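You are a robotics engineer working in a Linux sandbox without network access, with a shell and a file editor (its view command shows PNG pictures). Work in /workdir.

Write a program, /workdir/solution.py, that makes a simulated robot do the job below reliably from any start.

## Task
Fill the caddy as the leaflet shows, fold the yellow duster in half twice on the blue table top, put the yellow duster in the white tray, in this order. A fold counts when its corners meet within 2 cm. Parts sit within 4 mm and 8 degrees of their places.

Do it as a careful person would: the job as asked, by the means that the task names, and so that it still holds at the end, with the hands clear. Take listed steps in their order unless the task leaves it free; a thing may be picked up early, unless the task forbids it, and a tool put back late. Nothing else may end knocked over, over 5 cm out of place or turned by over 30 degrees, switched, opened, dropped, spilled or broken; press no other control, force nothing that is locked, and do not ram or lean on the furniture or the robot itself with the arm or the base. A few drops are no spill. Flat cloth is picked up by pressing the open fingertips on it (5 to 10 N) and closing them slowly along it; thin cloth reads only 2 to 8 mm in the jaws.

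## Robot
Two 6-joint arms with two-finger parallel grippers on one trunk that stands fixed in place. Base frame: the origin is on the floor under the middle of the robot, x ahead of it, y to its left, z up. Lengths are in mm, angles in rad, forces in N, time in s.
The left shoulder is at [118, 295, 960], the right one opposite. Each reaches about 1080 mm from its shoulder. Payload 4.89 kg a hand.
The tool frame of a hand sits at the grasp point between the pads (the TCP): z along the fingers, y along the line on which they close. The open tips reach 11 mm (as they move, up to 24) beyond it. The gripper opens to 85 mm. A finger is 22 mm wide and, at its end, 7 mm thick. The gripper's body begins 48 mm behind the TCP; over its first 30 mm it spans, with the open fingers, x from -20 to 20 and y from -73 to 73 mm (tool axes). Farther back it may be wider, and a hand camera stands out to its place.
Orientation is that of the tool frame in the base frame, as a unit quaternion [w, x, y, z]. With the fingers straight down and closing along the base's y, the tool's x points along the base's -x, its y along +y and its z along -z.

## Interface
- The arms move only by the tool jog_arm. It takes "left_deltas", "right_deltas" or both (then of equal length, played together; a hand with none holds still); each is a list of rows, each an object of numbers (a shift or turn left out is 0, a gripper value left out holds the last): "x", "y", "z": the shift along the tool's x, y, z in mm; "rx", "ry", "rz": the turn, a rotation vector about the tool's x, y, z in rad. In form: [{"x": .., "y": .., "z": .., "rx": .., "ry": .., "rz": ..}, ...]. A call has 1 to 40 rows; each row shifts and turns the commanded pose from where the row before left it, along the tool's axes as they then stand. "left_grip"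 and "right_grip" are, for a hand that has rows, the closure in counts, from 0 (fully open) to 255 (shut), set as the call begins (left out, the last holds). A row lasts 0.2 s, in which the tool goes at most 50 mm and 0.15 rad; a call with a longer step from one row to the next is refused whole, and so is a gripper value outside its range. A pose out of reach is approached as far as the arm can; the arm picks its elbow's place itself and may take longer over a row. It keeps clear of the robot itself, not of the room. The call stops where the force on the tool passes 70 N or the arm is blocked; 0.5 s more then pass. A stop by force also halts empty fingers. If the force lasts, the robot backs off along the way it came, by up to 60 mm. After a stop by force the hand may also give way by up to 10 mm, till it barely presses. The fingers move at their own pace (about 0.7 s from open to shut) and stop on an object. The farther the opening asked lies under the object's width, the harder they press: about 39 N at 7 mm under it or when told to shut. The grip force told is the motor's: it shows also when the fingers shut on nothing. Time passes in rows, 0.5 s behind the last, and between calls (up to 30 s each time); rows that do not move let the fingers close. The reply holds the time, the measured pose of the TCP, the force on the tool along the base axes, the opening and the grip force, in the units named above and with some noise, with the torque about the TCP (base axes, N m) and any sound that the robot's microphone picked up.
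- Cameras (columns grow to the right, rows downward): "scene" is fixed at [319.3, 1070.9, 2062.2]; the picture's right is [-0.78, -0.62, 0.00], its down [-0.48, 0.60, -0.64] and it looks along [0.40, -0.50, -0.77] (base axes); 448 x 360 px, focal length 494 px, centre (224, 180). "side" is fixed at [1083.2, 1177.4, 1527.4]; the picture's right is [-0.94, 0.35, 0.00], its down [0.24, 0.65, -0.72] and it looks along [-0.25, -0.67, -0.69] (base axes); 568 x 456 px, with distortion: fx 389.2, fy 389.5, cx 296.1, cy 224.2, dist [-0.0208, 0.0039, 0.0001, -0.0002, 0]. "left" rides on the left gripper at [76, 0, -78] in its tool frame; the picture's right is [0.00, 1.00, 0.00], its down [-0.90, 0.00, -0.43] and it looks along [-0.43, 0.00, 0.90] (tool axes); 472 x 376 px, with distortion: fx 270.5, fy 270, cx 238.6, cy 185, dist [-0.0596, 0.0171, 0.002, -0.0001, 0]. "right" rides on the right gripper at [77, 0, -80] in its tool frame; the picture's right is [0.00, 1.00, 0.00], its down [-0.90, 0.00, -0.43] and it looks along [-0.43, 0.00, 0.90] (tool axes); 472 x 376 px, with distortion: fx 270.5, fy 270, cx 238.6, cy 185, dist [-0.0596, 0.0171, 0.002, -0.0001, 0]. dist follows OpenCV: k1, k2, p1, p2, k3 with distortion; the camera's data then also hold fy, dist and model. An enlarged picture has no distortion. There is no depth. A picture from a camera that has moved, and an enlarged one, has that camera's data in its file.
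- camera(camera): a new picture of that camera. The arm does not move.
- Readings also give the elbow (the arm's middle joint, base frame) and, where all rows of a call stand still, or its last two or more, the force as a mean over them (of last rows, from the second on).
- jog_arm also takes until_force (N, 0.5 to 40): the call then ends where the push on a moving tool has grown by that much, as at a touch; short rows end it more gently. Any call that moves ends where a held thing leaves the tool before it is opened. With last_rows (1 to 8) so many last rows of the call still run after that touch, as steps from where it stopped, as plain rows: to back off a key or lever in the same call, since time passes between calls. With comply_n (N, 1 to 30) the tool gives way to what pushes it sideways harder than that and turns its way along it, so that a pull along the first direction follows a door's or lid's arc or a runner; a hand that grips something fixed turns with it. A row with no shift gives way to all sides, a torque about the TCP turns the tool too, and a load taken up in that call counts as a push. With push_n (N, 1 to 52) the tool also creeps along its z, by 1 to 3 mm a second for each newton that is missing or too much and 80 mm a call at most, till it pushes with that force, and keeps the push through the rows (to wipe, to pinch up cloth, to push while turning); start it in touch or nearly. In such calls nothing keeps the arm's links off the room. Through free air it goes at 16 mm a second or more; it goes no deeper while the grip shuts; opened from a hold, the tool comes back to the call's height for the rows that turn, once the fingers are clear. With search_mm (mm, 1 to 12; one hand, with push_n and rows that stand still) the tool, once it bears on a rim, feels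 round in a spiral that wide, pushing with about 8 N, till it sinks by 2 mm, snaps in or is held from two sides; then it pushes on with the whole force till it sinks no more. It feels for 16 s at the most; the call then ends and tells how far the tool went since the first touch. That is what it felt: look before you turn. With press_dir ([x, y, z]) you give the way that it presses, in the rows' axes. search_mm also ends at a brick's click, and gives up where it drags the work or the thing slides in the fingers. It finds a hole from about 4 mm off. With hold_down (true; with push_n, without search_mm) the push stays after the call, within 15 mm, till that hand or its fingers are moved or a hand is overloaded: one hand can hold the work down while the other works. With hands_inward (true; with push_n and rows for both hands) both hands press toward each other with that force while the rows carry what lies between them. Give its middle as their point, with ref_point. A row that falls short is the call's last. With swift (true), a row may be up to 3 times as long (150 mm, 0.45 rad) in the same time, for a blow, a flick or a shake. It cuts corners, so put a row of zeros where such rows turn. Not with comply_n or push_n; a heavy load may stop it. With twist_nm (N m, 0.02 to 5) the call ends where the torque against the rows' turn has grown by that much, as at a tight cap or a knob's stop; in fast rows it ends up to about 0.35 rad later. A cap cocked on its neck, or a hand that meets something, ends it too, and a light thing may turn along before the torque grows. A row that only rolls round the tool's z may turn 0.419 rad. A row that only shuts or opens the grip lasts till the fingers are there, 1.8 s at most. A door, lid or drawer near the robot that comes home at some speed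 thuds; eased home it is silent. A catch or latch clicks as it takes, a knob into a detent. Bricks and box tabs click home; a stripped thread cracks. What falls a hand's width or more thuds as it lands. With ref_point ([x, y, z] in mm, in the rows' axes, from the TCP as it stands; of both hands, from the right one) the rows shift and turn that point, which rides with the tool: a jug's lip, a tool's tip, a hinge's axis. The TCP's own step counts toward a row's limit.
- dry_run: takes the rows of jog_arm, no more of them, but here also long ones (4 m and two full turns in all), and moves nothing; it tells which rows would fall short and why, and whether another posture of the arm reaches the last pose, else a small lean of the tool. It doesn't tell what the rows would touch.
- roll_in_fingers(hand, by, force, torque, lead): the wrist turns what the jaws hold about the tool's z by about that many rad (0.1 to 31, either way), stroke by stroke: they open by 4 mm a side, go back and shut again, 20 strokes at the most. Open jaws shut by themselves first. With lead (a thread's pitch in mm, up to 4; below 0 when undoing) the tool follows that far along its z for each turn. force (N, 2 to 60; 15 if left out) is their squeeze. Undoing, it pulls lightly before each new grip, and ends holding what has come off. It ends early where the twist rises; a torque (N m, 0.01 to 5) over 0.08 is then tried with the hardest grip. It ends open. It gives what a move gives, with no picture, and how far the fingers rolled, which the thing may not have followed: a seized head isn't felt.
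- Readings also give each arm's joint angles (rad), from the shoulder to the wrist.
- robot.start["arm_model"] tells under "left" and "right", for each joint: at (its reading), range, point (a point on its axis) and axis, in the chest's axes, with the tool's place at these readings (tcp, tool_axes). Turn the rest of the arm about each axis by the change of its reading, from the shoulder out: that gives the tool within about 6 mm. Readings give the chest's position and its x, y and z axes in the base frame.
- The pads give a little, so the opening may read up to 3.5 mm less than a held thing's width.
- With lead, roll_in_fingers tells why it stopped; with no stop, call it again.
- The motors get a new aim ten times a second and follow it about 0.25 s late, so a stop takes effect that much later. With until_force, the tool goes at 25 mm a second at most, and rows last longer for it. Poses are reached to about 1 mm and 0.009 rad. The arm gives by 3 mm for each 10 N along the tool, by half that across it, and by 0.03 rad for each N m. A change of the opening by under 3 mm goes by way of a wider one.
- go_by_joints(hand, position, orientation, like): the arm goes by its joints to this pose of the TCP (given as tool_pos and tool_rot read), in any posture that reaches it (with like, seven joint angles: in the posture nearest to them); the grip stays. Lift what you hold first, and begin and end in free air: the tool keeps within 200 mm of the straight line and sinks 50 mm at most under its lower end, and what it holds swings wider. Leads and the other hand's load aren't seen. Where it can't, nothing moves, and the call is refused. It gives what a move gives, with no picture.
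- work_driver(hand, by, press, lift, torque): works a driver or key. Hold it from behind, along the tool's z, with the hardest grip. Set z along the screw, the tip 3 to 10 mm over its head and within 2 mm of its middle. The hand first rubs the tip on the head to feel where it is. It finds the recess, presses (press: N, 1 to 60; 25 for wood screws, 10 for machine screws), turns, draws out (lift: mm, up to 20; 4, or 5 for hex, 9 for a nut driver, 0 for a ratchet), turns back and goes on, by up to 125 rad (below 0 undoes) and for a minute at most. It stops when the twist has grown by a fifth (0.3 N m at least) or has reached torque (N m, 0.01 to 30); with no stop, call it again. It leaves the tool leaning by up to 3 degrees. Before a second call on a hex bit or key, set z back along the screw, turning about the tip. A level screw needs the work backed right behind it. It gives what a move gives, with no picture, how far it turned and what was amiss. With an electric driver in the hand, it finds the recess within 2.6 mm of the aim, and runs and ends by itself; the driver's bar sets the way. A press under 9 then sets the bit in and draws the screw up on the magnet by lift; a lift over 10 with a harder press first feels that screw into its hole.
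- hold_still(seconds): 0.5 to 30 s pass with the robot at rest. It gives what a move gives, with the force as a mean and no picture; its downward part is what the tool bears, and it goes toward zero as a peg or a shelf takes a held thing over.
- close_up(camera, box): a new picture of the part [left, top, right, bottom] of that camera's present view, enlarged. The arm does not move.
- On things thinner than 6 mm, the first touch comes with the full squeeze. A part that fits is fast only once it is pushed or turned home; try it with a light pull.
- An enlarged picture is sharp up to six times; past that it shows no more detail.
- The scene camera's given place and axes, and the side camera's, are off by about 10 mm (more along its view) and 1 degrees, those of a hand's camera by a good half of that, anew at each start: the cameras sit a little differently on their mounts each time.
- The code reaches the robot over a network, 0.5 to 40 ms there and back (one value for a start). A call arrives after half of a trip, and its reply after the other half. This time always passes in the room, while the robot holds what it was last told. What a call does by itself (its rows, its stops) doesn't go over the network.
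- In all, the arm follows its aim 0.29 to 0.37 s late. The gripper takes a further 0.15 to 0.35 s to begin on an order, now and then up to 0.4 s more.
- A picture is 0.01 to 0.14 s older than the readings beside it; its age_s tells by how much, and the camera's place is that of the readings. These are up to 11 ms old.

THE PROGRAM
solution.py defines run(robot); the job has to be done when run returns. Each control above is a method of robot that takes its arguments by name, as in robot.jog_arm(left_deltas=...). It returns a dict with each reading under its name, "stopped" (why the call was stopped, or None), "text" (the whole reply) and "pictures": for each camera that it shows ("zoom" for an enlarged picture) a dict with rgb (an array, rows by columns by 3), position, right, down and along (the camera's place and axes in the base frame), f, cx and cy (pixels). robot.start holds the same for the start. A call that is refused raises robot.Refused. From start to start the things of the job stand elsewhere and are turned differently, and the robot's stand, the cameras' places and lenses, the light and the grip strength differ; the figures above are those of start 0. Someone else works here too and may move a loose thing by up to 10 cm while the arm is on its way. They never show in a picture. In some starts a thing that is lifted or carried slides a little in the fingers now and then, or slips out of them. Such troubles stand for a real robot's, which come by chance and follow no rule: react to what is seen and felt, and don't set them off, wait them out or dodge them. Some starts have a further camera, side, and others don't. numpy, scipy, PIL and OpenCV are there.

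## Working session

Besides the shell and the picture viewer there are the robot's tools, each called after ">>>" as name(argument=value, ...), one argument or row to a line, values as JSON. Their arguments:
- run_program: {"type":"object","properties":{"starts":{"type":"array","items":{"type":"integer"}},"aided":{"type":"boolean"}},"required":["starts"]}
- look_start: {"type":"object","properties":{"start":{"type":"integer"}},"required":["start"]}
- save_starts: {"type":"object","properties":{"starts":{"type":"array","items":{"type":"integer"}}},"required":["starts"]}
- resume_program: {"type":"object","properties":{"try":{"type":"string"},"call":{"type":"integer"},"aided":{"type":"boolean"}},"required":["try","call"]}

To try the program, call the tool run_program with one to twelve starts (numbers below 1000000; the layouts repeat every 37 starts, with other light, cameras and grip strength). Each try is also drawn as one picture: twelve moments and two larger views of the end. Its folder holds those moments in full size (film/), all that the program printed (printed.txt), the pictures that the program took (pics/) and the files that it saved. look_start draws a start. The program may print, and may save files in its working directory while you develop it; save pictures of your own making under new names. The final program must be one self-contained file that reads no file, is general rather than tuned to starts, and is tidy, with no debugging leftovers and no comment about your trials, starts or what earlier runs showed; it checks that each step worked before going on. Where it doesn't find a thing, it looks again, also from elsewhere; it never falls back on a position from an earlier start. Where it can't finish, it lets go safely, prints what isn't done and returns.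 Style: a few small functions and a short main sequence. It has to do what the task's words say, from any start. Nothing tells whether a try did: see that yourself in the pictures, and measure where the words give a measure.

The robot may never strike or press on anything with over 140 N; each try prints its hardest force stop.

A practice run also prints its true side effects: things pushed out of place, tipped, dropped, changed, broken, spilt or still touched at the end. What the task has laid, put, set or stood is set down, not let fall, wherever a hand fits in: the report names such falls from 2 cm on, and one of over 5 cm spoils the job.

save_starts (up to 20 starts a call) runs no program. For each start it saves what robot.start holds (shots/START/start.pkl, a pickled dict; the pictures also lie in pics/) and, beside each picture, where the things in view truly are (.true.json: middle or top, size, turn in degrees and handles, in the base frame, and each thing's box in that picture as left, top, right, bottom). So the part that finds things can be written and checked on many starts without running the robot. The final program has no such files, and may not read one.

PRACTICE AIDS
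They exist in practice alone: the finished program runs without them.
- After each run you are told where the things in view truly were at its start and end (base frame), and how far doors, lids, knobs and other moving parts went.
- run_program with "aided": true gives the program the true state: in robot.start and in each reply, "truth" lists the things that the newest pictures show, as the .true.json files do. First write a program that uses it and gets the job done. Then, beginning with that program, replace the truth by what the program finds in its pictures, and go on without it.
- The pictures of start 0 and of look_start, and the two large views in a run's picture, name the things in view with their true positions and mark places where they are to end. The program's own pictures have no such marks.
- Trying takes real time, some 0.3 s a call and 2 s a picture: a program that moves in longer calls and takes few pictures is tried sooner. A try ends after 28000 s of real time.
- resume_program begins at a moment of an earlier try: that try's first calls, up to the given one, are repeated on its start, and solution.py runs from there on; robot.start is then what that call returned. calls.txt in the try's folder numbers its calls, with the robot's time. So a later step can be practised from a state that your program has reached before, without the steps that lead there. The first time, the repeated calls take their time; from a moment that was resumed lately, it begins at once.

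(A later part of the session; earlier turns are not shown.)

>>> run_program(
  starts=[15,52,89,20,57,94,22,59,96,17,54,91],
  aided=true,
)

```text
start 15: the program ran to its end; ended at 129 s after 69 calls; force stops 0; side effects: none; picture: runs/021_start15/film.png
truly, at the start (base frame, mm): cleaner bottle middle [593.0, 442.0, 779.0], turned -50.0 degrees; oil bottle middle [611.0, 381.0, 779.0], turned -110.0 degrees; graphite tube middle [730.0, 525.0, 794.0], turned -90.0 degrees; wheel gauge middle [678.0, 523.0, 766.0], turned 179.0 degrees; grease pot middle [706.0, 424.0, 766.0], turned 86.0 degrees; abrasive block middle [617.0, 504.0, 765.0], turned -155.0 degrees; wheel brush middle [604.0, 748.0, 758.0], turned -70.0 degrees; yellow duster middle [723.0, 195.0, 758.0], its own corners [[765.0, 220.0, 741.0], [810.0, 153.0, 763.0], [641.0, 191.0, 741.0], [654.0, 284.0, 741.0]], 23% lying open; blue table top top [880.0, 250.0, 740.0], turned -90.0 degrees; white tray inside top [815.0, -98.0, 744.0], turned -80.0 degrees; white tray middle [815.0, -98.0, 751.0], turned -80.0 degrees; small parts board middle [765.0, 520.0, 744.0], turned -90.0 degrees
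truly, at the end (base frame, mm): cleaner bottle middle [593.0, 442.0, 779.0], turned -50.0 degrees; oil bottle middle [749.0, 679.0, 779.0], turned -109.0 degrees; graphite tube middle [730.0, 525.0, 794.0], turned -90.0 degrees; wheel gauge middle [678.0, 523.0, 766.0], turned 179.0 degrees; grease pot middle [691.0, 681.0, 757.0], turned 86.0 degrees; abrasive block middle [617.0, 504.0, 765.0], turned -155.0 degrees; wheel brush middle [604.0, 748.0, 758.0], turned -70.0 degrees; yellow duster middle [775.0, 222.0, 744.0], its own corners [[903.0, 48.0, 751.0], [604.0, 78.0, 741.0], [672.0, 389.0, 742.0], [847.0, 369.0, 754.0]], 78% lying open; blue table top top [880.0, 250.0, 740.0], turned -90.0 degrees; white tray inside top [815.0, -98.0, 744.0], turned -80.0 degrees; track care caddy middle [848.0, 520.0, 760.0], turned -90.0 degrees; green t-shirt middle [1049.0, 220.0, 775.0], its own corners (two of the hem, then the upper outer ends) [[968.0, 225.0, 742.0], [1044.0, 243.0, 741.0], [1065.0, 122.0, 741.0], [988.0, 293.0, 743.0]], the middle of its top edge [1141.0, 167.0, 742.0], 18% lying open; small parts board middle [765.0, 520.0, 744.0], turned -90.0 degrees; caddy leaflet middle [1060.0, 624.0, 873.0], turned -89.0 degrees

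start 52: the program ran to its end; ended at 138 s after 72 calls; force stops 0; side effects: none; picture: runs/021_start52/film.png
truly, at the start (base frame, mm): cleaner bottle middle [593.0, 442.0, 779.0], turned -50.0 degrees; oil bottle middle [611.0, 381.0, 779.0], turned -110.0 degrees; graphite tube middle [730.0, 525.0, 794.0], turned -90.0 degrees; wheel gauge middle [678.0, 523.0, 766.0], turned 179.0 degrees; grease pot middle [706.0, 424.0, 766.0], turned 86.0 degrees; abrasive block middle [617.0, 504.0, 765.0], turned -155.0 degrees; wheel brush middle [604.0, 748.0, 758.0], turned -70.0 degrees; yellow duster middle [723.0, 195.0, 758.0], its own corners [[765.0, 220.0, 741.0], [810.0, 153.0, 763.0], [641.0, 191.0, 741.0], [654.0, 284.0, 741.0]], 23% lying open; blue table top top [880.0, 250.0, 740.0], turned -90.0 degrees; white tray inside top [815.0, -98.0, 744.0], turned -80.0 degrees; white tray middle [815.0, -98.0, 751.0], turned -80.0 degrees
truly, at the end (base frame, mm): cleaner bottle middle [593.0, 442.0, 779.0], turned -50.0 degrees; oil bottle middle [750.0, 680.0, 779.0], turned -110.0 degrees; graphite tube middle [730.0, 525.0, 794.0], turned -90.0 degrees; wheel gauge middle [678.0, 523.0, 766.0], turned 179.0 degrees; grease pot middle [690.0, 680.0, 757.0], turned 86.0 degrees; abrasive block middle [617.0, 504.0, 765.0], turned -155.0 degrees; wheel brush middle [604.0, 748.0, 758.0], turned -70.0 degrees; yellow duster middle [764.0, 214.0, 741.0], its own corners [[915.0, 45.0, 758.0], [596.0, 57.0, 741.0], [603.0, 386.0, 741.0], [937.0, 372.0, 751.0]], 99% lying open; blue table top top [880.0, 250.0, 740.0], turned -90.0 degrees; white tray inside top [815.0, -98.0, 744.0], turned -80.0 degrees; track care caddy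 middle [848.0, 520.0, 760.0], turned -90.0 degrees; green t-shirt middle [1049.0, 220.0, 775.0], its own corners (two of the hem, then the upper outer ends) [[968.0, 225.0, 742.0], [1044.0, 243.0, 741.0], [1065.0, 122.0, 741.0], [988.0, 293.0, 743.0]], the middle of its top edge [1141.0, 167.0, 742.0], 18% lying open; small parts board middle [765.0, 520.0, 744.0], turned -90.0 degrees; caddy leaflet middle [1060.0, 624.0, 873.0], turned -89.0 degrees

start 89: the program ran to its end; ended at 145 s after 70 calls; force stops 0; side effects: none; picture: runs/021_start89/film.png
truly, at the start (base frame, mm): cleaner bottle middle [593.0, 442.0, 779.0], turned -50.0 degrees; oil bottle middle [611.0, 381.0, 779.0], turned -110.0 degrees; graphite tube middle [730.0, 525.0, 794.0], turned -90.0 degrees; wheel gauge middle [678.0, 523.0, 766.0], turned 179.0 degrees; grease pot middle [706.0, 424.0, 766.0], turned 86.0 degrees; abrasive block middle [617.0, 504.0, 765.0], turned -155.0 degrees; wheel brush middle [604.0, 748.0, 758.0], turned -70.0 degrees; yellow duster middle [723.0, 195.0, 758.0], its own corners [[765.0, 220.0, 741.0], [810.0, 153.0, 763.0], [641.0, 191.0, 741.0], [654.0, 284.0, 741.0]], 23% lying open; blue table top top [880.0, 250.0, 740.0], turned -90.0 degrees; white tray inside top [815.0, -98.0, 744.0], turned -80.0 degrees; white tray middle [815.0, -98.0, 751.0], turned -80.0 degrees; track rubber middle [340.0, 870.0, 760.0], turned 15.0 degrees; small parts board middle [765.0, 520.0, 744.0], turned -90.0 degrees
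truly, at the end (base frame, mm): cleaner bottle middle [593.0, 442.0, 779.0], turned -50.0 degrees; oil bottle middle [749.0, 678.0, 779.0], turned -110.0 degrees; graphite tube middle [730.0, 525.0, 794.0], turned -90.0 degrees; wheel gauge middle [678.0, 523.0, 766.0], turned 180.0 degrees; grease pot middle [689.0, 679.0, 757.0], turned 86.0 degrees; abrasive block middle [617.0, 504.0, 765.0], turned -155.0 degrees; wheel brush middle [604.0, 748.0, 758.0], turned -70.0 degrees; yellow duster middle [769.0, 225.0, 742.0], its own corners [[921.0, 52.0, 756.0], [605.0, 69.0, 741.0], [606.0, 399.0, 742.0], [882.0, 332.0, 744.0]], 96% lying open; blue table top top [880.0, 250.0, 740.0], turned -90.0 degrees; white tray inside top [815.0, -98.0, 744.0], turned -80.0 degrees; track care caddy middle [848.0, 520.0, 760.0], turned -90.0 degrees; green t-shirt middle [1049.0, 220.0, 775.0], its own corners (two of the hem, then the upper outer ends) [[968.0, 225.0, 742.0], [1044.0, 243.0, 741.0], [1065.0, 122.0, 741.0], [988.0, 293.0, 743.0]], the middle of its top edge [1141.0, 168.0, 742.0], 18% lying open; small parts board middle [765.0, 520.0, 744.0], turned -90.0 degrees; caddy leaflet middle [1060.0, 624.0, 873.0], turned -89.0 degrees

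start 20: the program ran to its end; ended at 94 s after 46 calls; force stops 0; side effects: none; picture: runs/021_start20/film.png
truly, at the start (base frame, mm): cleaner bottle middle [780.0, 592.0, 788.0], turned -90.0 degrees; oil bottle middle [666.0, 479.0, 788.0], turned 108.0 degrees; graphite tube middle [780.0, 525.0, 794.0], turned -90.0 degrees; wheel gauge middle [772.0, 483.0, 766.0], turned -57.0 degrees; grease pot middle [669.0, 350.0, 757.0], turned 162.0 degrees; abrasive block middle [748.0, 412.0, 765.0], turned -179.0 degrees; wheel brush middle [815.0, 450.0, 767.0], turned 92.0 degrees; yellow duster middle [773.0, 195.0, 758.0], its own corners [[815.0, 220.0, 741.0], [860.0, 153.0, 763.0], [691.0, 191.0, 741.0], [704.0, 284.0, 741.0]], 23% lying open; blue table top top [930.0, 250.0, 740.0], turned -90.0 degrees; white tray inside top [854.0, -81.0, 744.0], turned -119.0 degrees; white tray middle [854.0, -81.0, 751.0], turned -119.0 degrees; track rubber middle [390.0, 870.0, 760.0], turned 15.0 degrees; small parts board middle [815.0, 520.0, 744.0], turned -90.0 degrees
truly, at the end (base frame, mm): cleaner bottle middle [780.0, 592.0, 788.0], turned -90.0 degrees; oil bottle middle [666.0, 479.0, 788.0], turned 108.0 degrees; graphite tube middle [780.0, 525.0, 794.0], turned -90.0 degrees; wheel gauge middle [772.0, 483.0, 766.0], turned -57.0 degrees; grease pot middle [807.0, 681.0, 757.0], turned 161.0 degrees; abrasive block middle [740.0, 681.0, 756.0], turned -179.0 degrees; wheel brush middle [815.0, 450.0, 767.0], turned 92.0 degrees; yellow duster middle [770.0, 160.0, 744.0], its own corners [[644.0, 255.0, 742.0], [675.0, -32.0, 752.0], [687.0, 273.0, 743.0], [964.0, 282.0, 741.0]], 49% lying open; blue table top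 top [930.0, 250.0, 740.0], turned -90.0 degrees; white tray inside top [854.0, -81.0, 744.0], turned -119.0 degrees; green t-shirt middle [1099.0, 220.0, 775.0], its own corners (two of the hem, then the upper outer ends) [[1018.0, 225.0, 742.0], [1094.0, 243.0, 741.0], [1115.0, 122.0, 741.0], [1038.0, 293.0, 743.0]], the middle of its top edge [1191.0, 167.0, 742.0], 18% lying open; track care caddy middle [898.0, 520.0, 760.0], turned -90.0 degrees; small parts board middle [815.0, 520.0, 744.0], turned -90.0 degrees; caddy leaflet middle [1113.0, 620.0, 873.0], turned -90.0 degrees; white tray middle [854.0, -81.0, 751.0], turned -119.0 degrees

start 57: the program ran to its end; ended at 92 s after 43 calls; force stops 0; side effects: none; picture: runs/021_start57/film.png
truly, at the start (base frame, mm): cleaner bottle middle [780.0, 592.0, 788.0], turned -90.0 degrees; oil bottle middle [666.0, 479.0, 788.0], turned 108.0 degrees; graphite tube middle [780.0, 525.0, 794.0], turned -90.0 degrees; wheel gauge middle [772.0, 483.0, 766.0], turned -57.0 degrees; grease pot middle [669.0, 350.0, 757.0], turned 162.0 degrees; abrasive block middle [748.0, 412.0, 765.0], turned -179.0 degrees; wheel brush middle [815.0, 450.0, 767.0], turned 92.0 degrees; yellow duster middle [773.0, 195.0, 758.0], its own corners [[815.0, 220.0, 741.0], [860.0, 153.0, 763.0], [691.0, 191.0, 741.0], [704.0, 284.0, 741.0]], 23% lying open; blue table top top [930.0, 250.0, 740.0], turned -90.0 degrees; white tray inside top [854.0, -81.0, 744.0], turned -119.0 degrees; small parts board middle [815.0, 520.0, 744.0], turned -90.0 degrees
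truly, at the end (base frame, mm): cleaner bottle middle [780.0, 592.0, 788.0], turned -90.0 degrees; oil bottle middle [666.0, 479.0, 788.0], turned 108.0 degrees; graphite tube middle [780.0, 525.0, 794.0], turned -90.0 degrees; wheel gauge middle [772.0, 483.0, 766.0], turned -58.0 degrees; grease pot middle [726.0, 319.0, 759.0], turned 152.0 degrees; abrasive block middle [742.0, 681.0, 756.0], turned -179.0 degrees; wheel brush middle [815.0, 450.0, 767.0], turned 92.0 degrees; yellow duster middle [768.0, 154.0, 744.0], its own corners [[646.0, 251.0, 741.0], [672.0, -37.0, 752.0], [687.0, 268.0, 743.0], [952.0, 275.0, 749.0]], 49% lying open; blue table top top [930.0, 250.0, 740.0], turned -90.0 degrees; white tray inside top [854.0, -81.0, 744.0], turned -119.0 degrees; green t-shirt middle [1099.0, 220.0, 775.0], its own corners (two of the hem, then the upper outer ends) [[1018.0, 225.0, 742.0], [1094.0, 243.0, 741.0], [1115.0, 122.0, 741.0], [1038.0, 293.0, 743.0]], the middle of its top edge [1191.0, 167.0, 742.0], 18% lying open; track care caddy middle [898.0, 520.0, 760.0], turned -90.0 degrees; small parts board middle [815.0, 520.0, 744.0], turned -90.0 degrees; caddy leaflet middle [1113.0, 620.0, 873.0], turned -90.0 degrees; white tray middle [854.0, -81.0, 751.0], turned -119.0 degrees

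start 94: the program ran to its end; ended at 90 s after 44 calls; force stops 0; side effects: none; picture: runs/021_start94/film.png
truly, at the start (base frame, mm): cleaner bottle middle [780.0, 592.0, 788.0], turned -90.0 degrees; oil bottle middle [666.0, 479.0, 788.0], turned 108.0 degrees; graphite tube middle [780.0, 525.0, 794.0], turned -90.0 degrees; wheel gauge middle [772.0, 483.0, 766.0], turned -57.0 degrees; grease pot middle [669.0, 350.0, 757.0], turned 162.0 degrees; abrasive block middle [748.0, 412.0, 765.0], turned -179.0 degrees; wheel brush middle [815.0, 450.0, 767.0], turned 92.0 degrees; yellow duster middle [773.0, 195.0, 758.0], its own corners [[815.0, 220.0, 741.0], [860.0, 153.0, 763.0], [691.0, 191.0, 741.0], [704.0, 284.0, 741.0]], 23% lying open; blue table top top [930.0, 250.0, 740.0], turned -90.0 degrees; white tray inside top [854.0, -81.0, 744.0], turned -119.0 degrees; white tray middle [854.0, -81.0, 751.0], turned -119.0 degrees; small parts board middle [815.0, 520.0, 744.0], turned -90.0 degrees
truly, at the end (base frame, mm): cleaner bottle middle [780.0, 592.0, 788.0], turned -90.0 degrees; oil bottle middle [666.0, 479.0, 788.0], turned 108.0 degrees; graphite tube middle [780.0, 525.0, 794.0], turned -90.0 degrees; wheel gauge middle [772.0, 483.0, 766.0], turned -58.0 degrees; grease pot middle [810.0, 677.0, 757.0], turned 160.0 degrees; abrasive block middle [742.0, 680.0, 756.0], turned -179.0 degrees; wheel brush middle [815.0, 450.0, 767.0], turned 92.0 degrees; yellow duster middle [771.0, 156.0, 744.0], its own corners [[646.0, 256.0, 742.0], [671.0, -34.0, 750.0], [689.0, 267.0, 744.0], [963.0, 283.0, 741.0]], 50% lying open; blue table top top [930.0, 250.0, 740.0], turned -90.0 degrees; white tray inside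 top [854.0, -81.0, 744.0], turned -119.0 degrees; green t-shirt middle [1099.0, 220.0, 775.0], its own corners (two of the hem, then the upper outer ends) [[1018.0, 225.0, 742.0], [1094.0, 243.0, 741.0], [1115.0, 122.0, 741.0], [1038.0, 293.0, 743.0]], the middle of its top edge [1191.0, 167.0, 742.0], 18% lying open; track care caddy middle [898.0, 520.0, 760.0], turned -90.0 degrees; small parts board middle [815.0, 520.0, 744.0], turned -90.0 degrees; caddy leaflet middle [1113.0, 620.0, 873.0], turned -90.0 degrees; white tray middle [854.0, -81.0, 751.0], turned -119.0 degrees

start 22: the program ran to its end; ended at 4 s after 3 calls; force stops 0; side effects: none; picture: runs/021_start22/film.png
truly, at the start (base frame, mm): cleaner bottle middle [830.0, 542.0, 788.0], turned -90.0 degrees; oil bottle middle [724.0, 366.0, 788.0], turned -9.0 degrees; graphite tube middle [830.0, 475.0, 794.0], turned -90.0 degrees; wheel gauge middle [871.0, 392.0, 766.0], turned -2.0 degrees; grease pot middle [730.0, 429.0, 766.0], turned -8.0 degrees; abrasive block middle [959.0, 297.0, 756.0], turned -47.0 degrees; wheel brush middle [787.0, 475.0, 767.0], turned -90.0 degrees; yellow duster middle [823.0, 145.0, 758.0], its own corners [[865.0, 170.0, 741.0], [910.0, 103.0, 763.0], [741.0, 141.0, 741.0], [754.0, 234.0, 741.0]], 23% lying open; blue table top top [980.0, 200.0, 740.0], turned -90.0 degrees; white tray inside top [906.0, -172.0, 744.0], turned -87.0 degrees; small parts board middle [865.0, 470.0, 744.0], turned -90.0 degrees
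truly, at the end (base frame, mm): cleaner bottle middle [830.0, 542.0, 788.0], turned -90.0 degrees; oil bottle middle [724.0, 366.0, 788.0], turned -9.0 degrees; graphite tube middle [830.0, 475.0, 794.0], turned -90.0 degrees; wheel gauge middle [871.0, 392.0, 766.0], turned -2.0 degrees; grease pot middle [730.0, 429.0, 766.0], turned -8.0 degrees; abrasive block middle [959.0, 297.0, 756.0], turned -47.0 degrees; wheel brush middle [787.0, 475.0, 767.0], turned -90.0 degrees; yellow duster middle [823.0, 145.0, 758.0], its own corners [[865.0, 170.0, 741.0], [910.0, 103.0, 763.0], [741.0, 141.0, 741.0], [754.0, 234.0, 741.0]], 23% lying open; blue table top top [980.0, 200.0, 740.0], turned -90.0 degrees; white tray inside top [906.0, -172.0, 744.0], turned -87.0 degrees

start 59: the program ran to its end; ended at 25 s after 11 calls; force stops 0; side effects: none; picture: runs/021_start59/film.png
truly, at the start (base frame, mm): cleaner bottle middle [830.0, 542.0, 788.0], turned -90.0 degrees; oil bottle middle [724.0, 366.0, 788.0], turned -9.0 degrees; graphite tube middle [830.0, 475.0, 794.0], turned -90.0 degrees; wheel gauge middle [871.0, 392.0, 766.0], turned -2.0 degrees; grease pot middle [730.0, 429.0, 766.0], turned -8.0 degrees; abrasive block middle [959.0, 297.0, 756.0], turned -47.0 degrees; wheel brush middle [787.0, 475.0, 767.0], turned -90.0 degrees; yellow duster middle [823.0, 145.0, 758.0], its own corners [[865.0, 170.0, 741.0], [910.0, 103.0, 763.0], [741.0, 141.0, 741.0], [754.0, 234.0, 741.0]], 23% lying open; blue table top top [980.0, 200.0, 740.0], turned -90.0 degrees; white tray inside top [906.0, -172.0, 744.0], turned -87.0 degrees; white tray middle [906.0, -172.0, 751.0], turned -87.0 degrees
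truly, at the end (base frame, mm): cleaner bottle middle [830.0, 542.0, 788.0], turned -90.0 degrees; oil bottle middle [851.0, 628.0, 779.0], turned -9.0 degrees; graphite tube middle [830.0, 475.0, 794.0], turned -90.0 degrees; wheel gauge middle [871.0, 392.0, 766.0], turned -2.0 degrees; grease pot middle [730.0, 429.0, 766.0], turned -8.0 degrees; abrasive block middle [959.0, 297.0, 756.0], turned -47.0 degrees; wheel brush middle [787.0, 475.0, 767.0], turned -90.0 degrees; yellow duster middle [823.0, 145.0, 758.0], its own corners [[865.0, 170.0, 741.0], [910.0, 103.0, 763.0], [741.0, 141.0, 741.0], [754.0, 234.0, 741.0]], 23% lying open; blue table top top [980.0, 200.0, 740.0], turned -90.0 degrees; white tray inside top [906.0, -172.0, 744.0], turned -87.0 degrees; track care caddy middle [948.0, 470.0, 760.0], turned -90.0 degrees; small parts board middle [865.0, 470.0, 744.0], turned -90.0 degrees; caddy leaflet middle [1150.0, 540.0, 873.0], turned -89.0 degrees; green t-shirt middle [1149.0, 170.0, 775.0], its own corners (two of the hem, then the upper outer ends) [[1068.0, 175.0, 742.0], [1144.0, 193.0, 741.0], [1165.0, 72.0, 741.0], [1088.0, 243.0, 743.0]], the middle of its top edge [1241.0, 117.0, 742.0], 18% lying open

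start 96: the program ran to its end; ended at 4 s after 3 calls; force stops 0; side effects: none; picture: runs/021_start96/film.png
truly, at the start (base frame, mm): cleaner bottle middle [830.0, 542.0, 788.0], turned -90.0 degrees; oil bottle middle [724.0, 366.0, 788.0], turned -9.0 degrees; graphite tube middle [830.0, 475.0, 794.0], turned -90.0 degrees; wheel gauge middle [871.0, 392.0, 766.0], turned -2.0 degrees; grease pot middle [730.0, 429.0, 766.0], turned -8.0 degrees; abrasive block middle [959.0, 297.0, 756.0], turned -47.0 degrees; wheel brush middle [787.0, 475.0, 767.0], turned -90.0 degrees; yellow duster middle [823.0, 145.0, 758.0], its own corners [[865.0, 170.0, 741.0], [910.0, 103.0, 763.0], [741.0, 141.0, 741.0], [754.0, 234.0, 741.0]], 23% lying open; blue table top top [980.0, 200.0, 740.0], turned -90.0 degrees; white tray inside top [906.0, -172.0, 744.0], turned -87.0 degrees
truly, at the end (base frame, mm): cleaner bottle middle [830.0, 542.0, 788.0], turned -90.0 degrees; oil bottle middle [724.0, 366.0, 788.0], turned -9.0 degrees; graphite tube middle [830.0, 475.0, 794.0], turned -90.0 degrees; wheel gauge middle [871.0, 392.0, 766.0], turned -2.0 degrees; grease pot middle [730.0, 429.0, 766.0], turned -8.0 degrees; abrasive block middle [959.0, 297.0, 756.0], turned -47.0 degrees; wheel brush middle [787.0, 475.0, 767.0], turned -90.0 degrees; yellow duster middle [823.0, 145.0, 758.0], its own corners [[865.0, 170.0, 741.0], [910.0, 103.0, 763.0], [741.0, 141.0, 741.0], [754.0, 234.0, 741.0]], 23% lying open; blue table top top [980.0, 200.0, 740.0], turned -90.0 degrees; white tray inside top [906.0, -172.0, 744.0], turned -87.0 degrees

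start 17: the program ran to its end; ended at 157 s after 66 calls; force stops 0; side effects: none; picture: runs/021_start17/film.png
truly, at the start (base frame, mm): cleaner bottle middle [726.0, -237.0, 788.0], turned -160.0 degrees; oil bottle middle [655.0, -151.0, 752.0], turned 45.0 degrees; graphite tube middle [817.0, -215.0, 794.0], turned -135.0 degrees; wheel gauge middle [822.0, -261.0, 766.0], turned 83.0 degrees; grease pot middle [761.0, -304.0, 766.0], turned 12.0 degrees; abrasive block middle [614.0, -270.0, 756.0], turned 98.0 degrees; wheel brush middle [725.0, -129.0, 764.0], turned 136.0 degrees; yellow duster middle [579.0, -444.0, 758.0], its own corners [[626.0, -456.0, 741.0], [610.0, -535.0, 763.0], [518.0, -388.0, 741.0], [592.0, -332.0, 741.0]], 23% lying open; blue table top top [729.0, -516.0, 740.0], turned -135.0 degrees; white tray inside top [361.0, -677.0, 744.0], turned -129.0 degrees; white tray middle [361.0, -677.0, 751.0], turned -129.0 degrees
truly, at the end (base frame, mm): cleaner bottle middle [726.0, -237.0, 788.0], turned -160.0 degrees; oil bottle middle [655.0, -151.0, 752.0], turned 45.0 degrees; graphite tube middle [817.0, -215.0, 794.0], turned -135.0 degrees; wheel gauge middle [822.0, -261.0, 766.0], turned 83.0 degrees; grease pot middle [237.0, -817.0, 757.0], turned 12.0 degrees; abrasive block middle [196.0, -774.0, 756.0], turned 98.0 degrees; wheel brush middle [725.0, -129.0, 764.0], turned 136.0 degrees; yellow duster middle [839.0, -429.0, 770.0], its own corners [[854.0, -447.0, 741.0], [784.0, -307.0, 764.0], [850.0, -480.0, 741.0], [893.0, -539.0, 741.0]], 22% lying open; blue table top top [729.0, -516.0, 740.0], turned -135.0 degrees; white tray inside top [361.0, -677.0, 744.0], turned -129.0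 degrees; caddy leaflet middle [1077.0, -414.0, 873.0], turned -139.0 degrees; track care caddy middle [897.0, -302.0, 760.0], turned -135.0 degrees; green t-shirt middle [827.0, -656.0, 775.0], its own corners (two of the hem, then the upper outer ends) [[773.0, -596.0, 742.0], [840.0, -637.0, 741.0], [769.0, -738.0, 741.0], [836.0, -562.0, 743.0]], the middle of its top edge [855.0, -759.0, 742.0], 18% lying open

start 54: the program ran to its end; ended at 109 s after 36 calls; force stops 0; side effects: none; picture: runs/021_start54/film.png
truly, at the start (base frame, mm): cleaner bottle middle [726.0, -237.0, 788.0], turned -160.0 degrees; oil bottle middle [655.0, -151.0, 752.0], turned 45.0 degrees; graphite tube middle [817.0, -215.0, 794.0], turned -135.0 degrees; wheel gauge middle [822.0, -261.0, 766.0], turned 83.0 degrees; grease pot middle [761.0, -304.0, 766.0], turned 12.0 degrees; abrasive block middle [614.0, -270.0, 756.0], turned 98.0 degrees; wheel brush middle [725.0, -129.0, 764.0], turned 136.0 degrees; yellow duster middle [579.0, -444.0, 758.0], its own corners [[626.0, -456.0, 741.0], [610.0, -535.0, 763.0], [518.0, -388.0, 741.0], [592.0, -332.0, 741.0]], 23% lying open; blue table top top [729.0, -516.0, 740.0], turned -135.0 degrees; white tray inside top [361.0, -677.0, 744.0], turned -129.0 degrees; white tray middle [361.0, -677.0, 751.0], turned -129.0 degrees; small parts board middle [838.0, -244.0, 744.0], turned -135.0 degrees
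truly, at the end (base frame, mm): cleaner bottle middle [726.0, -237.0, 788.0], turned -160.0 degrees; oil bottle middle [655.0, -151.0, 752.0], turned 45.0 degrees; graphite tube middle [817.0, -215.0, 794.0], turned -135.0 degrees; wheel gauge middle [822.0, -261.0, 766.0], turned 83.0 degrees; grease pot middle [239.0, -817.0, 757.0], turned 12.0 degrees; abrasive block middle [195.0, -773.0, 756.0], turned 98.0 degrees; wheel brush middle [725.0, -129.0, 764.0], turned 136.0 degrees; yellow duster middle [579.0, -444.0, 758.0], its own corners [[626.0, -456.0, 741.0], [610.0, -535.0, 763.0], [518.0, -388.0, 741.0], [592.0, -332.0, 741.0]], 23% lying open; blue table top top [729.0, -516.0, 740.0], turned -135.0 degrees; white tray inside top [361.0, -677.0, 744.0], turned -129.0 degrees; green t-shirt middle [827.0, -656.0, 775.0], its own corners (two of the hem, then the upper outer ends) [[773.0, -596.0, 742.0], [840.0, -637.0, 741.0], [769.0, -738.0, 741.0], [836.0, -562.0, 743.0]], the middle of its top edge [855.0, -759.0, 742.0], 18% lying open; white tray middle [361.0, -677.0, 751.0], turned -129.0 degrees; track care caddy middle [897.0, -302.0, 760.0], turned -135.0 degrees; small parts board middle [838.0, -244.0, 744.0], turned -135.0 degrees

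start 91: the program ran to its end; ended at 312 s after 143 calls; force stops 0; side effects: none; picture: runs/021_start91/film.png
truly, at the start (base frame, mm): cleaner bottle middle [726.0, -237.0, 788.0], turned -160.0 degrees; oil bottle middle [655.0, -151.0, 752.0], turned 45.0 degrees; graphite tube middle [817.0, -215.0, 794.0], turned -135.0 degrees; wheel gauge middle [822.0, -261.0, 766.0], turned 83.0 degrees; grease pot middle [761.0, -304.0, 766.0], turned 12.0 degrees; abrasive block middle [614.0, -270.0, 756.0], turned 98.0 degrees; wheel brush middle [725.0, -129.0, 764.0], turned 136.0 degrees; yellow duster middle [579.0, -444.0, 758.0], its own corners [[626.0, -456.0, 741.0], [610.0, -535.0, 763.0], [518.0, -388.0, 741.0], [592.0, -332.0, 741.0]], 23% lying open; blue table top top [729.0, -516.0, 740.0], turned -135.0 degrees; white tray inside top [361.0, -677.0, 744.0], turned -129.0 degrees; white tray middle [361.0, -677.0, 751.0], turned -129.0 degrees
truly, at the end (base frame, mm): cleaner bottle middle [726.0, -237.0, 788.0], turned -160.0 degrees; oil bottle middle [655.0, -151.0, 752.0], turned 45.0 degrees; graphite tube middle [817.0, -215.0, 794.0], turned -135.0 degrees; wheel gauge middle [822.0, -261.0, 766.0], turned 83.0 degrees; grease pot middle [237.0, -813.0, 757.0], turned 12.0 degrees; abrasive block middle [197.0, -775.0, 756.0], turned 98.0 degrees; wheel brush middle [725.0, -129.0, 764.0], turned 136.0 degrees; yellow duster middle [546.0, -588.0, 748.0], its own corners [[391.0, -468.0, 741.0], [466.0, -484.0, 745.0], [670.0, -619.0, 741.0], [568.0, -734.0, 743.0]], 38% lying open; blue table top top [729.0, -516.0, 740.0], turned -135.0 degrees; white tray inside top [361.0, -677.0, 744.0], turned -129.0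 degrees; white tray middle [361.0, -677.0, 751.0], turned -129.0 degrees; green t-shirt middle [827.0, -656.0, 775.0], its own corners (two of the hem, then the upper outer ends) [[773.0, -596.0, 742.0], [840.0, -637.0, 741.0], [769.0, -738.0, 741.0], [836.0, -562.0, 743.0]], the middle of its top edge [855.0, -759.0, 742.0], 18% lying open
```

```bash
cd /workdir; for d in runs/021_*; do echo "== $d $(grep -o 'variant [0-9]*' $d/log.txt) $(grep -c 'sheet' $d/log.txt) sheets; $(grep -c '!!' $d/log.txt) troubles; $(grep -o 'FOLD.*' $d/log.txt | tr '\n' ' ') $(tail -1 $d/log.txt)"; done
```

```text
== runs/021_start15 variant 3 1 sheets; 0 troubles;    129 #69 end, cpu 6.34
== runs/021_start17 variant 2 1 sheets; 1 troubles;    156 #66 end, cpu 6.04
== runs/021_start20 variant 1 0 sheets; 0 troubles;     94 #46 end, cpu 3.97
== runs/021_start22 variant 9 0 sheets; 0 troubles;      4 #3 end, cpu 0.77
== runs/021_start52 variant 5 1 sheets; 0 troubles;    138 #72 end, cpu 6.37
== runs/021_start54 variant 11 0 sheets; 2 troubles;    109 #36 end, cpu 6.21
== runs/021_start57 variant 8 0 sheets; 0 troubles;     92 #43 end, cpu 3.64
== runs/021_start59 variant 10 0 sheets; 0 troubles;     25 #11 end, cpu 1.41
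== runs/021_start89 variant 0 1 sheets; 0 troubles;    145 #70 end, cpu 6.76
== runs/021_start91 variant 7 3 sheets; 4 troubles;    312 #143 end, cpu 11.31
== runs/021_start94 variant 4 0 sheets; 0 troubles;     90 #44 end, cpu 3.89
== runs/021_start96 variant 6 0 sheets; 0 troubles;      4 #3 end, cpu 0.71
```

```bash
cd /workdir; for s in 15 20 22 59 54; do echo == $s; tail -7 runs/021_start$s/log.txt | cut -c1-200 | grep -v "^ *\^\|^    "; done; for s in 52 89 17 91; do echo == $s; grep " #" runs/021_start$s/log.txt | cut -c1-200; done
```

```text
== 15
  File "solution.py", line 201, in go
  File "solution.py", line 251, in move
<run_path>.Trouble: a move fell short

  129 #69 end, cpu 6.34
== 20
  File "solution.py", line 201, in go
  File "solution.py", line 251, in move
<run_path>.Trouble: a move fell short

   94 #46 end, cpu 3.97
== 22
  File "solution.py", line 1459, in lab_room
KeyError: 'white tray'

== 59
  File "solution.py", line 201, in go
  File "solution.py", line 251, in move
<run_path>.Trouble: a move fell short

   25 #11 end, cpu 1.41
== 54
  File "solution.py", line 201, in go
  File "solution.py", line 251, in move
<run_path>.Trouble: a move fell short

  109 #36 end, cpu 6.21
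== 52
    0 #0 variant 5 {'opening': 30, 'bite': 24, 'tilt': np.float64(0.12217304763960307), 'keep': 0, 'steps': 1, 'force': 7} {'tilt': 45, 'release': 14, 'z': 7, 'short': 0, 'side': 14}
    4 #3 layout 15
   15 #7   moved oil bottle [139. 300.  15.] 1
   16 #8   moved oil bottle [  0.   0. -15.] 0
   29 #14   moved grease pot [-18. 256.  13.] 0
   31 #15   moved grease pot [  2.   0. -22.] 0
   40 #21 heap w 85.3 85.4 [[-115,-30,1],[-70,-97,23],[-239,-59,1],[-226,34,1]] 0.23
   40 #21 tent [[-215,20,0],[-86,-89,0]] [[29,37,10],[-253,-245,10]] [0,0,0,0,0,0,0,0,0] [8,15,8,0,8,0,0,0,0] flap behind
   64 #32 pinched w 2.5 2.9 [[-109,-32,2],[-81,-80,12],[-247,-48,1],[-229,24,1]] 0.25
   72 #36 hung w 2.5 2.9 [[-354,108,57],[-450,-50,242],[-334,144,75],[-177,253,223]] 0.26
   77 #37 laid w 2.5 2.9 [[-277,26,2],[-245,-256,16],[-236,39,4],[32,48,1]] 0.49
   81 #42 loose w 40.2 40.8 [[-277,25,2],[-248,-266,10],[-235,39,4],[44,49,1]] 0.50
   90 #48 state w 85.1 40.8 [[-277,25,2],[-248,-266,10],[-235,39,4],[44,49,1]] 0.50
   90 #48 sheet [[21,29,0],[-252,9,0]] [[16,98,10],[16,-178,10]] [0,0,0,0,0,0,0,0,14] [0,15,0,0,0,0,0,0,30] flap behind
  116 #58 pinched w 2.9 2.6 [[-275,9,1],[-246,-257,10],[-235,37,16],[51,44,1]] 0.48
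  123 #62 hung w 2.8 2.6 [[-348,-204,308],[-318,-181,12],[-326,131,9],[-357,120,292]] 0.11
  128 #63 laid w 2.6 2.6 [[15,-200,2],[-284,-193,1],[-277,136,1],[-3,110,16]] 0.90
  132 #68 loose w 40.9 40.4 [[35,-205,18],[-284,-193,1],[-277,136,1],[57,122,11]] 0.99
  138 #72 n.py", line 1564, in flatten
  138 #72 end, cpu 6.37
== 89
    0 #0 variant 0 {'opening': 40, 'bite': 30, 'tilt': np.float64(0.0), 'keep': 0, 'steps': 1, 'force': 7} {'tilt': 45, 'release': 14, 'z': 7, 'short': 0, 'side': 14}
    4 #3 layout 15
   15 #7   moved oil bottle [139. 296.  11.] 1
   17 #8   moved oil bottle [ -1.   1. -11.] 1
   30 #14   moved grease pot [-16. 259.  12.] 0
   32 #15   moved grease pot [ -1.  -4. -21.] 0
   42 #21 heap w 85.3 85.3 [[-115,-30,1],[-70,-97,23],[-239,-59,1],[-226,34,1]] 0.23
   42 #21 tent [[-215,20,0],[-86,-89,0]] [[29,37,10],[-253,-245,10]] [0,0,0,0,0,0,0,0,0] [8,15,8,0,8,0,0,0,0] flap behind
   67 #30 pinched w 2.8 2.3 [[-105,-33,2],[-80,-78,18],[-242,-51,1],[-217,17,2]] 0.25
   76 #34 hung w 2.8 2.1 [[-353,115,49],[-449,-49,244],[-331,135,65],[-177,244,235]] 0.23
   80 #35 laid w 2.8 2.1 [[-265,24,2],[-244,-257,22],[-229,30,4],[29,38,9]] 0.47
   85 #40 loose w 39.7 40.0 [[-258,32,2],[-245,-263,11],[-222,38,4],[39,47,1]] 0.48
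   94 #46 state w 85.2 40.0 [[-258,32,2],[-245,-263,11],[-222,38,4],[39,47,1]] 0.48
   94 #46 sheet [[16,28,0],[-233,15,0]] [[16,98,10],[16,-178,10]] [0,0,0,0,0,0,0,0,14] [8,15,0,0,0,0,0,0,30] flap behind
  121 #56 pinched w 4.1 2.4 [[-255,15,3],[-243,-251,11],[-222,40,25],[31,46,14]] 0.45
  128 #60 hung w 1.9 2.4 [[-346,-199,309],[-333,-168,14],[-350,152,8],[-370,116,307]] 0.07
  133 #61 laid w 1.9 2.4 [[14,-200,7],[-275,-181,1],[-275,148,2],[-2,87,2]] 0.89
  139 #66 loose w 40.2 40.5 [[41,-198,16],[-275,-181,1],[-274,149,2],[2,82,4]] 0.96
  145 #70 n.py", line 1564, in flatten
  145 #70 end, cpu 6.76
== 17
    0 #0 variant 2 {'opening': 28, 'bite': 22, 'tilt': np.float64(0.13962634015954636), 'keep': 1, 'steps': 3, 'force': 7} {'tilt': 45, 'release': 14, 'z': 7, 'short': 0, 'side': 14}
    4 #3 layout 17
   20 #7   moved grease pot [-523. -511.   16.] 0
   22 #8   moved grease pot [  0.  -2. -25.] 0
   38 #14   moved abrasive block [-417. -503.   15.] 1
   40 #15   moved abrasive block [ -1.  -1. -15.] 0
   51 #21 heap w 85.2 85.1 [[-115,-30,1],[-71,-98,23],[-240,-59,1],[-227,33,1]] 0.23
   51 #21 tent [[-87,-90,0],[-216,19,0]] [[21,101,10],[-261,-181,10]] [15,0,8,8,0,15,15,0,0] [15,15,8,8,17,15,17,21,27] flap ahead
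   79 #32 pinched w 2.2 1.8 [[-107,-33,2],[-80,-78,18],[-244,-52,1],[-220,28,1]] 0.24
   87 #36 hung w 2.0 2.6 [[-316,162,76],[-197,317,243],[-306,135,69],[-458,30,234]] 0.21
   92 #37 laid w 2.0 2.6 [[-204,75,3],[11,113,19],[-214,50,1],[-255,-185,2]] 0.31
   96 #42 loose w 39.9 40.3 [[-211,63,3],[8,103,7],[-223,39,1],[-262,-171,1]] 0.32
  108 #48 state w 85.3 40.3 [[-211,63,3],[8,103,7],[-223,39,1],[-262,-171,1]] 0.32
  108 #48 sheet [[-239,-151,0],[-199,36,0]] [[27,-200,10],[-250,-200,10]] [30,8,0,0,0,0,0,0,0] [23,15,15,15,15,15,8,8,17] flap ahead
  138 #57 pinched w 5.9 3.2 [[-209,50,1],[-1,101,7],[-209,29,0],[-255,-177,1]] 0.29
  147 #61   stop: stopped in row 3 (left hand): the held thing left the tool; the commanded pose is now the measured one
  147 #61 !! a move stopped in row 3 (left hand): the held thing left the tool; the commanded pose is now the measured one
  151 #64 loose w 40.0 40.3 [[40,137,1],[-109,187,24],[60,111,1],[132,100,1]] 0.22
  156 #66 n.py", line 1564, in flatten
  156 #66 end, cpu 6.04
== 91
    0 #0 variant 7 {'opening': 40, 'bite': 32, 'tilt': np.float64(0.10471975511965978), 'keep': 1, 'steps': 4, 'force': 7} {'tilt': 20, 'release': 14, 'z': 7, 'short': 0, 'side': 14}
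    4 #3 layout 17
   20 #7   moved grease pot [-531. -510.    9.] 0
   22 #8   moved grease pot [  5.   0. -18.] 0
   39 #14   moved abrasive block [-416. -508.   11.] 0
   40 #15   moved abrasive block [ -1.   2. -11.] 0
   52 #21 heap w 85.3 85.1 [[-115,-30,1],[-71,-98,23],[-240,-59,1],[-227,33,1]] 0.23
   52 #21 tent [[-87,-90,0],[-216,19,0]] [[21,101,10],[-261,-181,10]] [15,0,8,8,0,15,15,0,0] [15,15,8,8,17,15,17,21,27] flap ahead
   81 #32 pinched w 2.9 2.3 [[-107,-35,1],[-76,-84,18],[-243,-53,1],[-221,28,1]] 0.25
   89 #36 hung w 2.5 2.3 [[-279,153,73],[-190,321,255],[-298,125,78],[-471,17,227]] 0.24
   93 #37 laid w 2.5 2.3 [[-162,52,10],[23,125,30],[-181,23,1],[-262,-192,6]] 0.28
   98 #42 loose w 40.5 40.5 [[-167,44,10],[24,120,16],[-187,16,1],[-276,-194,1]] 0.31
  111 #48 state w 84.8 40.5 [[-167,44,10],[24,120,16],[-187,16,1],[-276,-194,1]] 0.31
  111 #48 sheet [[-250,-180,0],[-161,15,0]] [[27,-200,10],[-250,-200,10]] [15,0,0,0,0,0,0,0,0] [23,30,30,17,15,15,8,8,17] flap ahead
  145 #60 pinched w 3.0 0.0 [[-169,53,2],[23,118,15],[-181,30,1],[-260,-201,13]] 0.29
  145 #62 !! missed
  150 #65 loose w 40.4 40.1 [[-168,50,6],[22,118,15],[-186,25,1],[-267,-203,3]] 0.30
  165 #69 state w 84.8 40.1 [[-168,50,6],[22,118,15],[-186,25,1],[-267,-203,3]] 0.30
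  165 #69 sheet [[-241,-187,0],[-160,21,0]] [[27,-200,10],[-250,-200,10]] [8,0,0,0,0,0,0,0,0] [23,30,21,17,15,15,8,8,17] flap ahead
  198 #80 pinched w 2.9 1.9 [[-165,35,2],[22,118,15],[-179,36,1],[-259,-201,1]] 0.29
  208 #84 hung w 2.9 1.5 [[-231,151,298],[-233,206,14],[33,116,43],[28,148,289]] 0.18
  213 #85 laid w 2.9 1.5 [[-231,-192,1],[-250,118,1],[5,-8,1],[33,-208,1]] 0.79
  217 #90 loose w 39.9 39.5 [[-231,-190,1],[-250,118,1],[5,-9,1],[-5,-234,16]] 0.83
  226 #96 state w 85.3 39.5 [[-231,-190,1],[-250,118,1],[5,-9,1],[-5,-234,16]] 0.83
  226 #96 sheet [[-219,-175,0],[-237,105,0]] [[35,-200,10],[-258,-200,10]] [6,6,5,2,0,0,0,0,0] [6,6,9,8,15,15,8,8,17] flap ahead
  256 #110 pinched w 0.2 2.3 [[-197,-190,0],[-216,112,1],[6,-8,1],[44,-242,7]] 0.79
  256 #112 !! missed
  261 #115 loose w 39.8 40.2 [[-222,-201,1],[-227,112,1],[6,-10,1],[41,-246,6]] 0.84
  273 #119 state w 84.8 40.2 [[-222,-201,1],[-227,112,1],[6,-10,1],[41,-246,6]] 0.84
  273 #119 fold [[-12,-14,0],[-220,95,0]] [[29,-211,7],[-199,-172,7]] [6,5,2,3,8,15,19,20] [10,9,8,8,17,27,23,36]
  298 #132 pinched w 8.5 3.2 [[-234,-203,1],[-238,85,1],[-18,-37,0],[45,-242,6]] 0.77
  303 #135 over w 8.5 3.2 [[-257,-196,1],[-211,-168,5],[27,-102,1],[44,-255,3]] 0.37
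  303 #135   force [0.2 0.6 2.4] [1.6 0.9 3.3]
  309 #138 opened w 14.3 13.9 [[-259,-199,3],[-210,-165,9],[28,-107,1],[43,-257,3]] 0.37
  310 #141   stop: stopped in row 2 (left hand): the arm was blocked (arm near the other arm); the commanded pose is now the meas
  310 #141 !! a move stopped in row 2 (left hand): the arm was blocked (arm near the other arm); the commanded pose is now the measured one
  312 #143  pose is now the measured one
  312 #143 end, cpu 11.31
```

```bash
cd /workdir; grep -A12 "n.py\", line 1564" runs/021_start52/log.txt | grep File; python3 tools/calls.py 52 66 72;  python3 tools/calls.py 20 43 46; grep " #" runs/021_start54/log.txt | tail -8 | cut -c1-200; python3 tools/calls.py 54 22 36;  python3 tools/calls.py 17 58 66; tail -3 runs/021_start52/calls.txt
```

```text
  File "solution.py", line 1478, in overview_shot
  File "solution.py", line 940, in look
  File "solution.py", line 839, in travel
  File "solution.py", line 201, in go
66 129.6 {'left': 1, 'left_grip': 135, 'right': 1, 'right_grip': 135}  l tip[16.5 97.7 12.7] w40.9 g0 F[0.3 0.3 1. ] r tip[  16.1 -178.5   15.5] w40.4 g0 F[-0.4 -0.1 -0.2] 
67 131.2 {'left': 5, 'right': 5}  l tip[16.5 97.8 52. ] w40.9 g0 F[ 0.9  0.8 -0.3] r tip[  16.8 -178.2   56.5] w40.4 g0 F[ 0.1  0.8 -0.2] 
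68 132.4 {'left': 3, 'right': 3}  l tip[  2.6  99.  102.4] w40.9 g0 F[ 0.7 -0.5  0.1] r tip[   3.8 -185.5  106.9] w40.4 g0 F[ 0.   0.7 -0.1] 
71 136.5 {'right': 17}  r tip[-441.5 -699.1  337.2] w40.4 g0 F[ 0.7 -0.3  0.2] 
72 138.4 {'left': 22, 'left_grip': 0}  l tip[  2.1  98.8 208.2] w85.2 g0 F[ 0.2 -0.4 -0.2] 
45 91.9 {'right': 16}  r tip[-488.8 -700.7  336.9] w40.2 g0 F[0.  0.1 0.3] 
46 93.8 {'left': 15, 'left_grip': 0}  l tip[  5.1  24.4 220.3] w84.8 g0 F[0.1 0.4 0.6] 
   66 #23 !! a move fell short
   70 #26 loose w 40.2 40.1 [[-115,-30,1],[-71,-98,23],[-240,-59,1],[-227,33,1]] 0.23
   83 #30 state w 85.2 40.1 [[-115,-30,1],[-71,-98,23],[-240,-59,1],[-227,33,1]] 0.23
   83 #30 tent [[-87,-90,0],[-216,19,0]] [[21,101,10],[-261,-181,10]] [15,0,8,8,0,15,15,0,0] [15,15,8,8,17,15,17,21,27] flap ahead
   98 #32 !! a move fell short
  102 #35 loose w 40.1 40.1 [[-115,-30,1],[-71,-98,23],[-240,-59,1],[-227,33,1]] 0.23
  109 #36 Traceback (most recent call last):
  109 #36 end, cpu 6.21
22 57.9 {'right': 21, 'right_grip': 135}  r tip[-87.9 -91.1  74.7] w40.2 g0 F[-0.7  0.6  0.9] 
23 66.5 {'left': 40, 'left_grip': 135}  l tip[-232.2    2.2   72.6] w40.1 g0 F[ 0.  -0.1  0.4] 
24 67.3 {'right': 1, 'right_grip': 135, 'left': 1, 'left_grip': 135}  l tip[-232.3    2.3   72.5] w40.1 g0 F[0.3 0.7 0.7] r tip[-87.9 -91.3  74.7] w40.2 g0 F[-0.9  0.3 -0.3] 
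25 68.9 {'right': 5, 'left': 5}  l tip[-229.7    4.   112.5] w40.1 g0 F[ 0.   0.6 -0.1] r tip[-87.9 -91.4 115.1] w40.2 g0 F[0.  0.3 0.5] 
26 70.1 {'right': 3, 'left': 3}  l tip[-245.1    5.5  162.3] w40.1 g0 F[ 0.4 -1.  -0.5] r tip[ -99.3 -101.4  163.7] w40.2 g0 F[ 0.1 -0.9  0.3] 
27 77.5 {'left': 34}  l tip[-897.8  461.9  340.1] w40.1 g0 F[ 0.1  0.6 -0.5] 
28 82.2 {'right': 20, 'right_grip': 0}  r tip[-153.6  -37.1  306.1] w85.2 g0 F[-0.6  0.6  0.4] 
29 83.2 {'seconds': 0.5}  l tip[-897.7  462.   340.1] w40.1 g0 F[ 0.1  0.3 -0.2] r tip[-153.5  -37.2  306.2] w85.2 g0 F[-0.7  1.1  0.4] 
31 89.6 {'right': 21, 'right_grip': 135}  r tip[-88.7 -92.7  74.2] w39.5 g0 F[-0.8 -0.2  0.1] 
32 98.0 {'left': 39, 'left_grip': 135}  l tip[-229.8    0.3   70.6] w40.1 g0 F[-0.5 -0.6  0. ] 
33 98.8 {'right': 1, 'right_grip': 135, 'left': 1, 'left_grip': 135}  l tip[-229.9    0.1   70.6] w40.1 g0 F[ 0.4 -0.7 -0.5] r tip[-88.7 -92.3  74.2] w40.1 g0 F[-0.4  0.1  1.4] 
34 100.4 {'right': 5, 'left': 5}  l tip[-229.2    2.1  110. ] w40.1 g0 F[ 0.3  0.1 -0.3] r tip[-88.  -90.  115.4] w40.1 g0 F[-0.7  0.  -0.2] 
35 101.6 {'right': 3, 'left': 3}  l tip[-245.     5.5  158.4] w40.1 g0 F[-0.2  0.3  0.5] r tip[-101.4  -96.4  166. ] w40.1 g0 F[ 0.3  0.5 -0.7] 
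36 109.0 {'left': 34}  l tip[-897.9  460.8  341.4] w40.1 g0 F[-0.1 -0.7  0.1] 
60 145.0 {'right': 30, 'left': 30}  l tip[-236.7  162.8  334.5] w2.5 g5 F[ 1.9 -2.6 -0.4] r tip[ 14.6 164.3 330.8] w4.0 g23 F[-1.7  0.9 -0.7] 
61 146.6 {'right': 3, 'left': 3}  l tip[-251.   161.4  311.3] w0.0 g27 F[1.  0.9 0. ] r tip[ 28.5 161.4 306.1] w4.0 g23 F[-0.1  0.5 -0.5] stopped in row 3 (left ha
62 148.0 {'right': 1, 'right_grip': 135, 'left': 1, 'left_grip': 135}  l tip[-251.5  161.4  312.9] w40.3 g0 F[0.1 0.6 0.3] r tip[ 28.5 161.4 307.8] w40.0 g0 F[0.6 0.3 0. ] 
63 149.6 {'right': 5, 'left': 5}  l tip[-251.6  161.1  352.8] w40.3 g0 F[-0.9  0.1  0.2] r tip[ 28.3 161.3 347.7] w40.0 g0 F[ 0.6 -0.1  0.5] 
64 150.9 {'right': 3, 'left': 3}  l tip[-266.2  162.   402.9] w40.3 g0 F[-0.1 -1.   0. ] r tip[ 17.1 151.5 397.8] w40.0 g0 F[ 0.4  1.  -0.2] 
65 154.7 {'left': 16}  l tip[-887.4  478.8  337.2] w40.3 g0 F[-0.9  1.4  0.2] 
66 156.5 {'right': 7, 'right_grip': 0}  r tip[ 30.6 139.7 408.5] w84.9 g0 F[ 0.5 -1.  -0.4] 
70 132.5 s close_up
71 136.5 s jog_arm
72 138.4 s jog_arm
```

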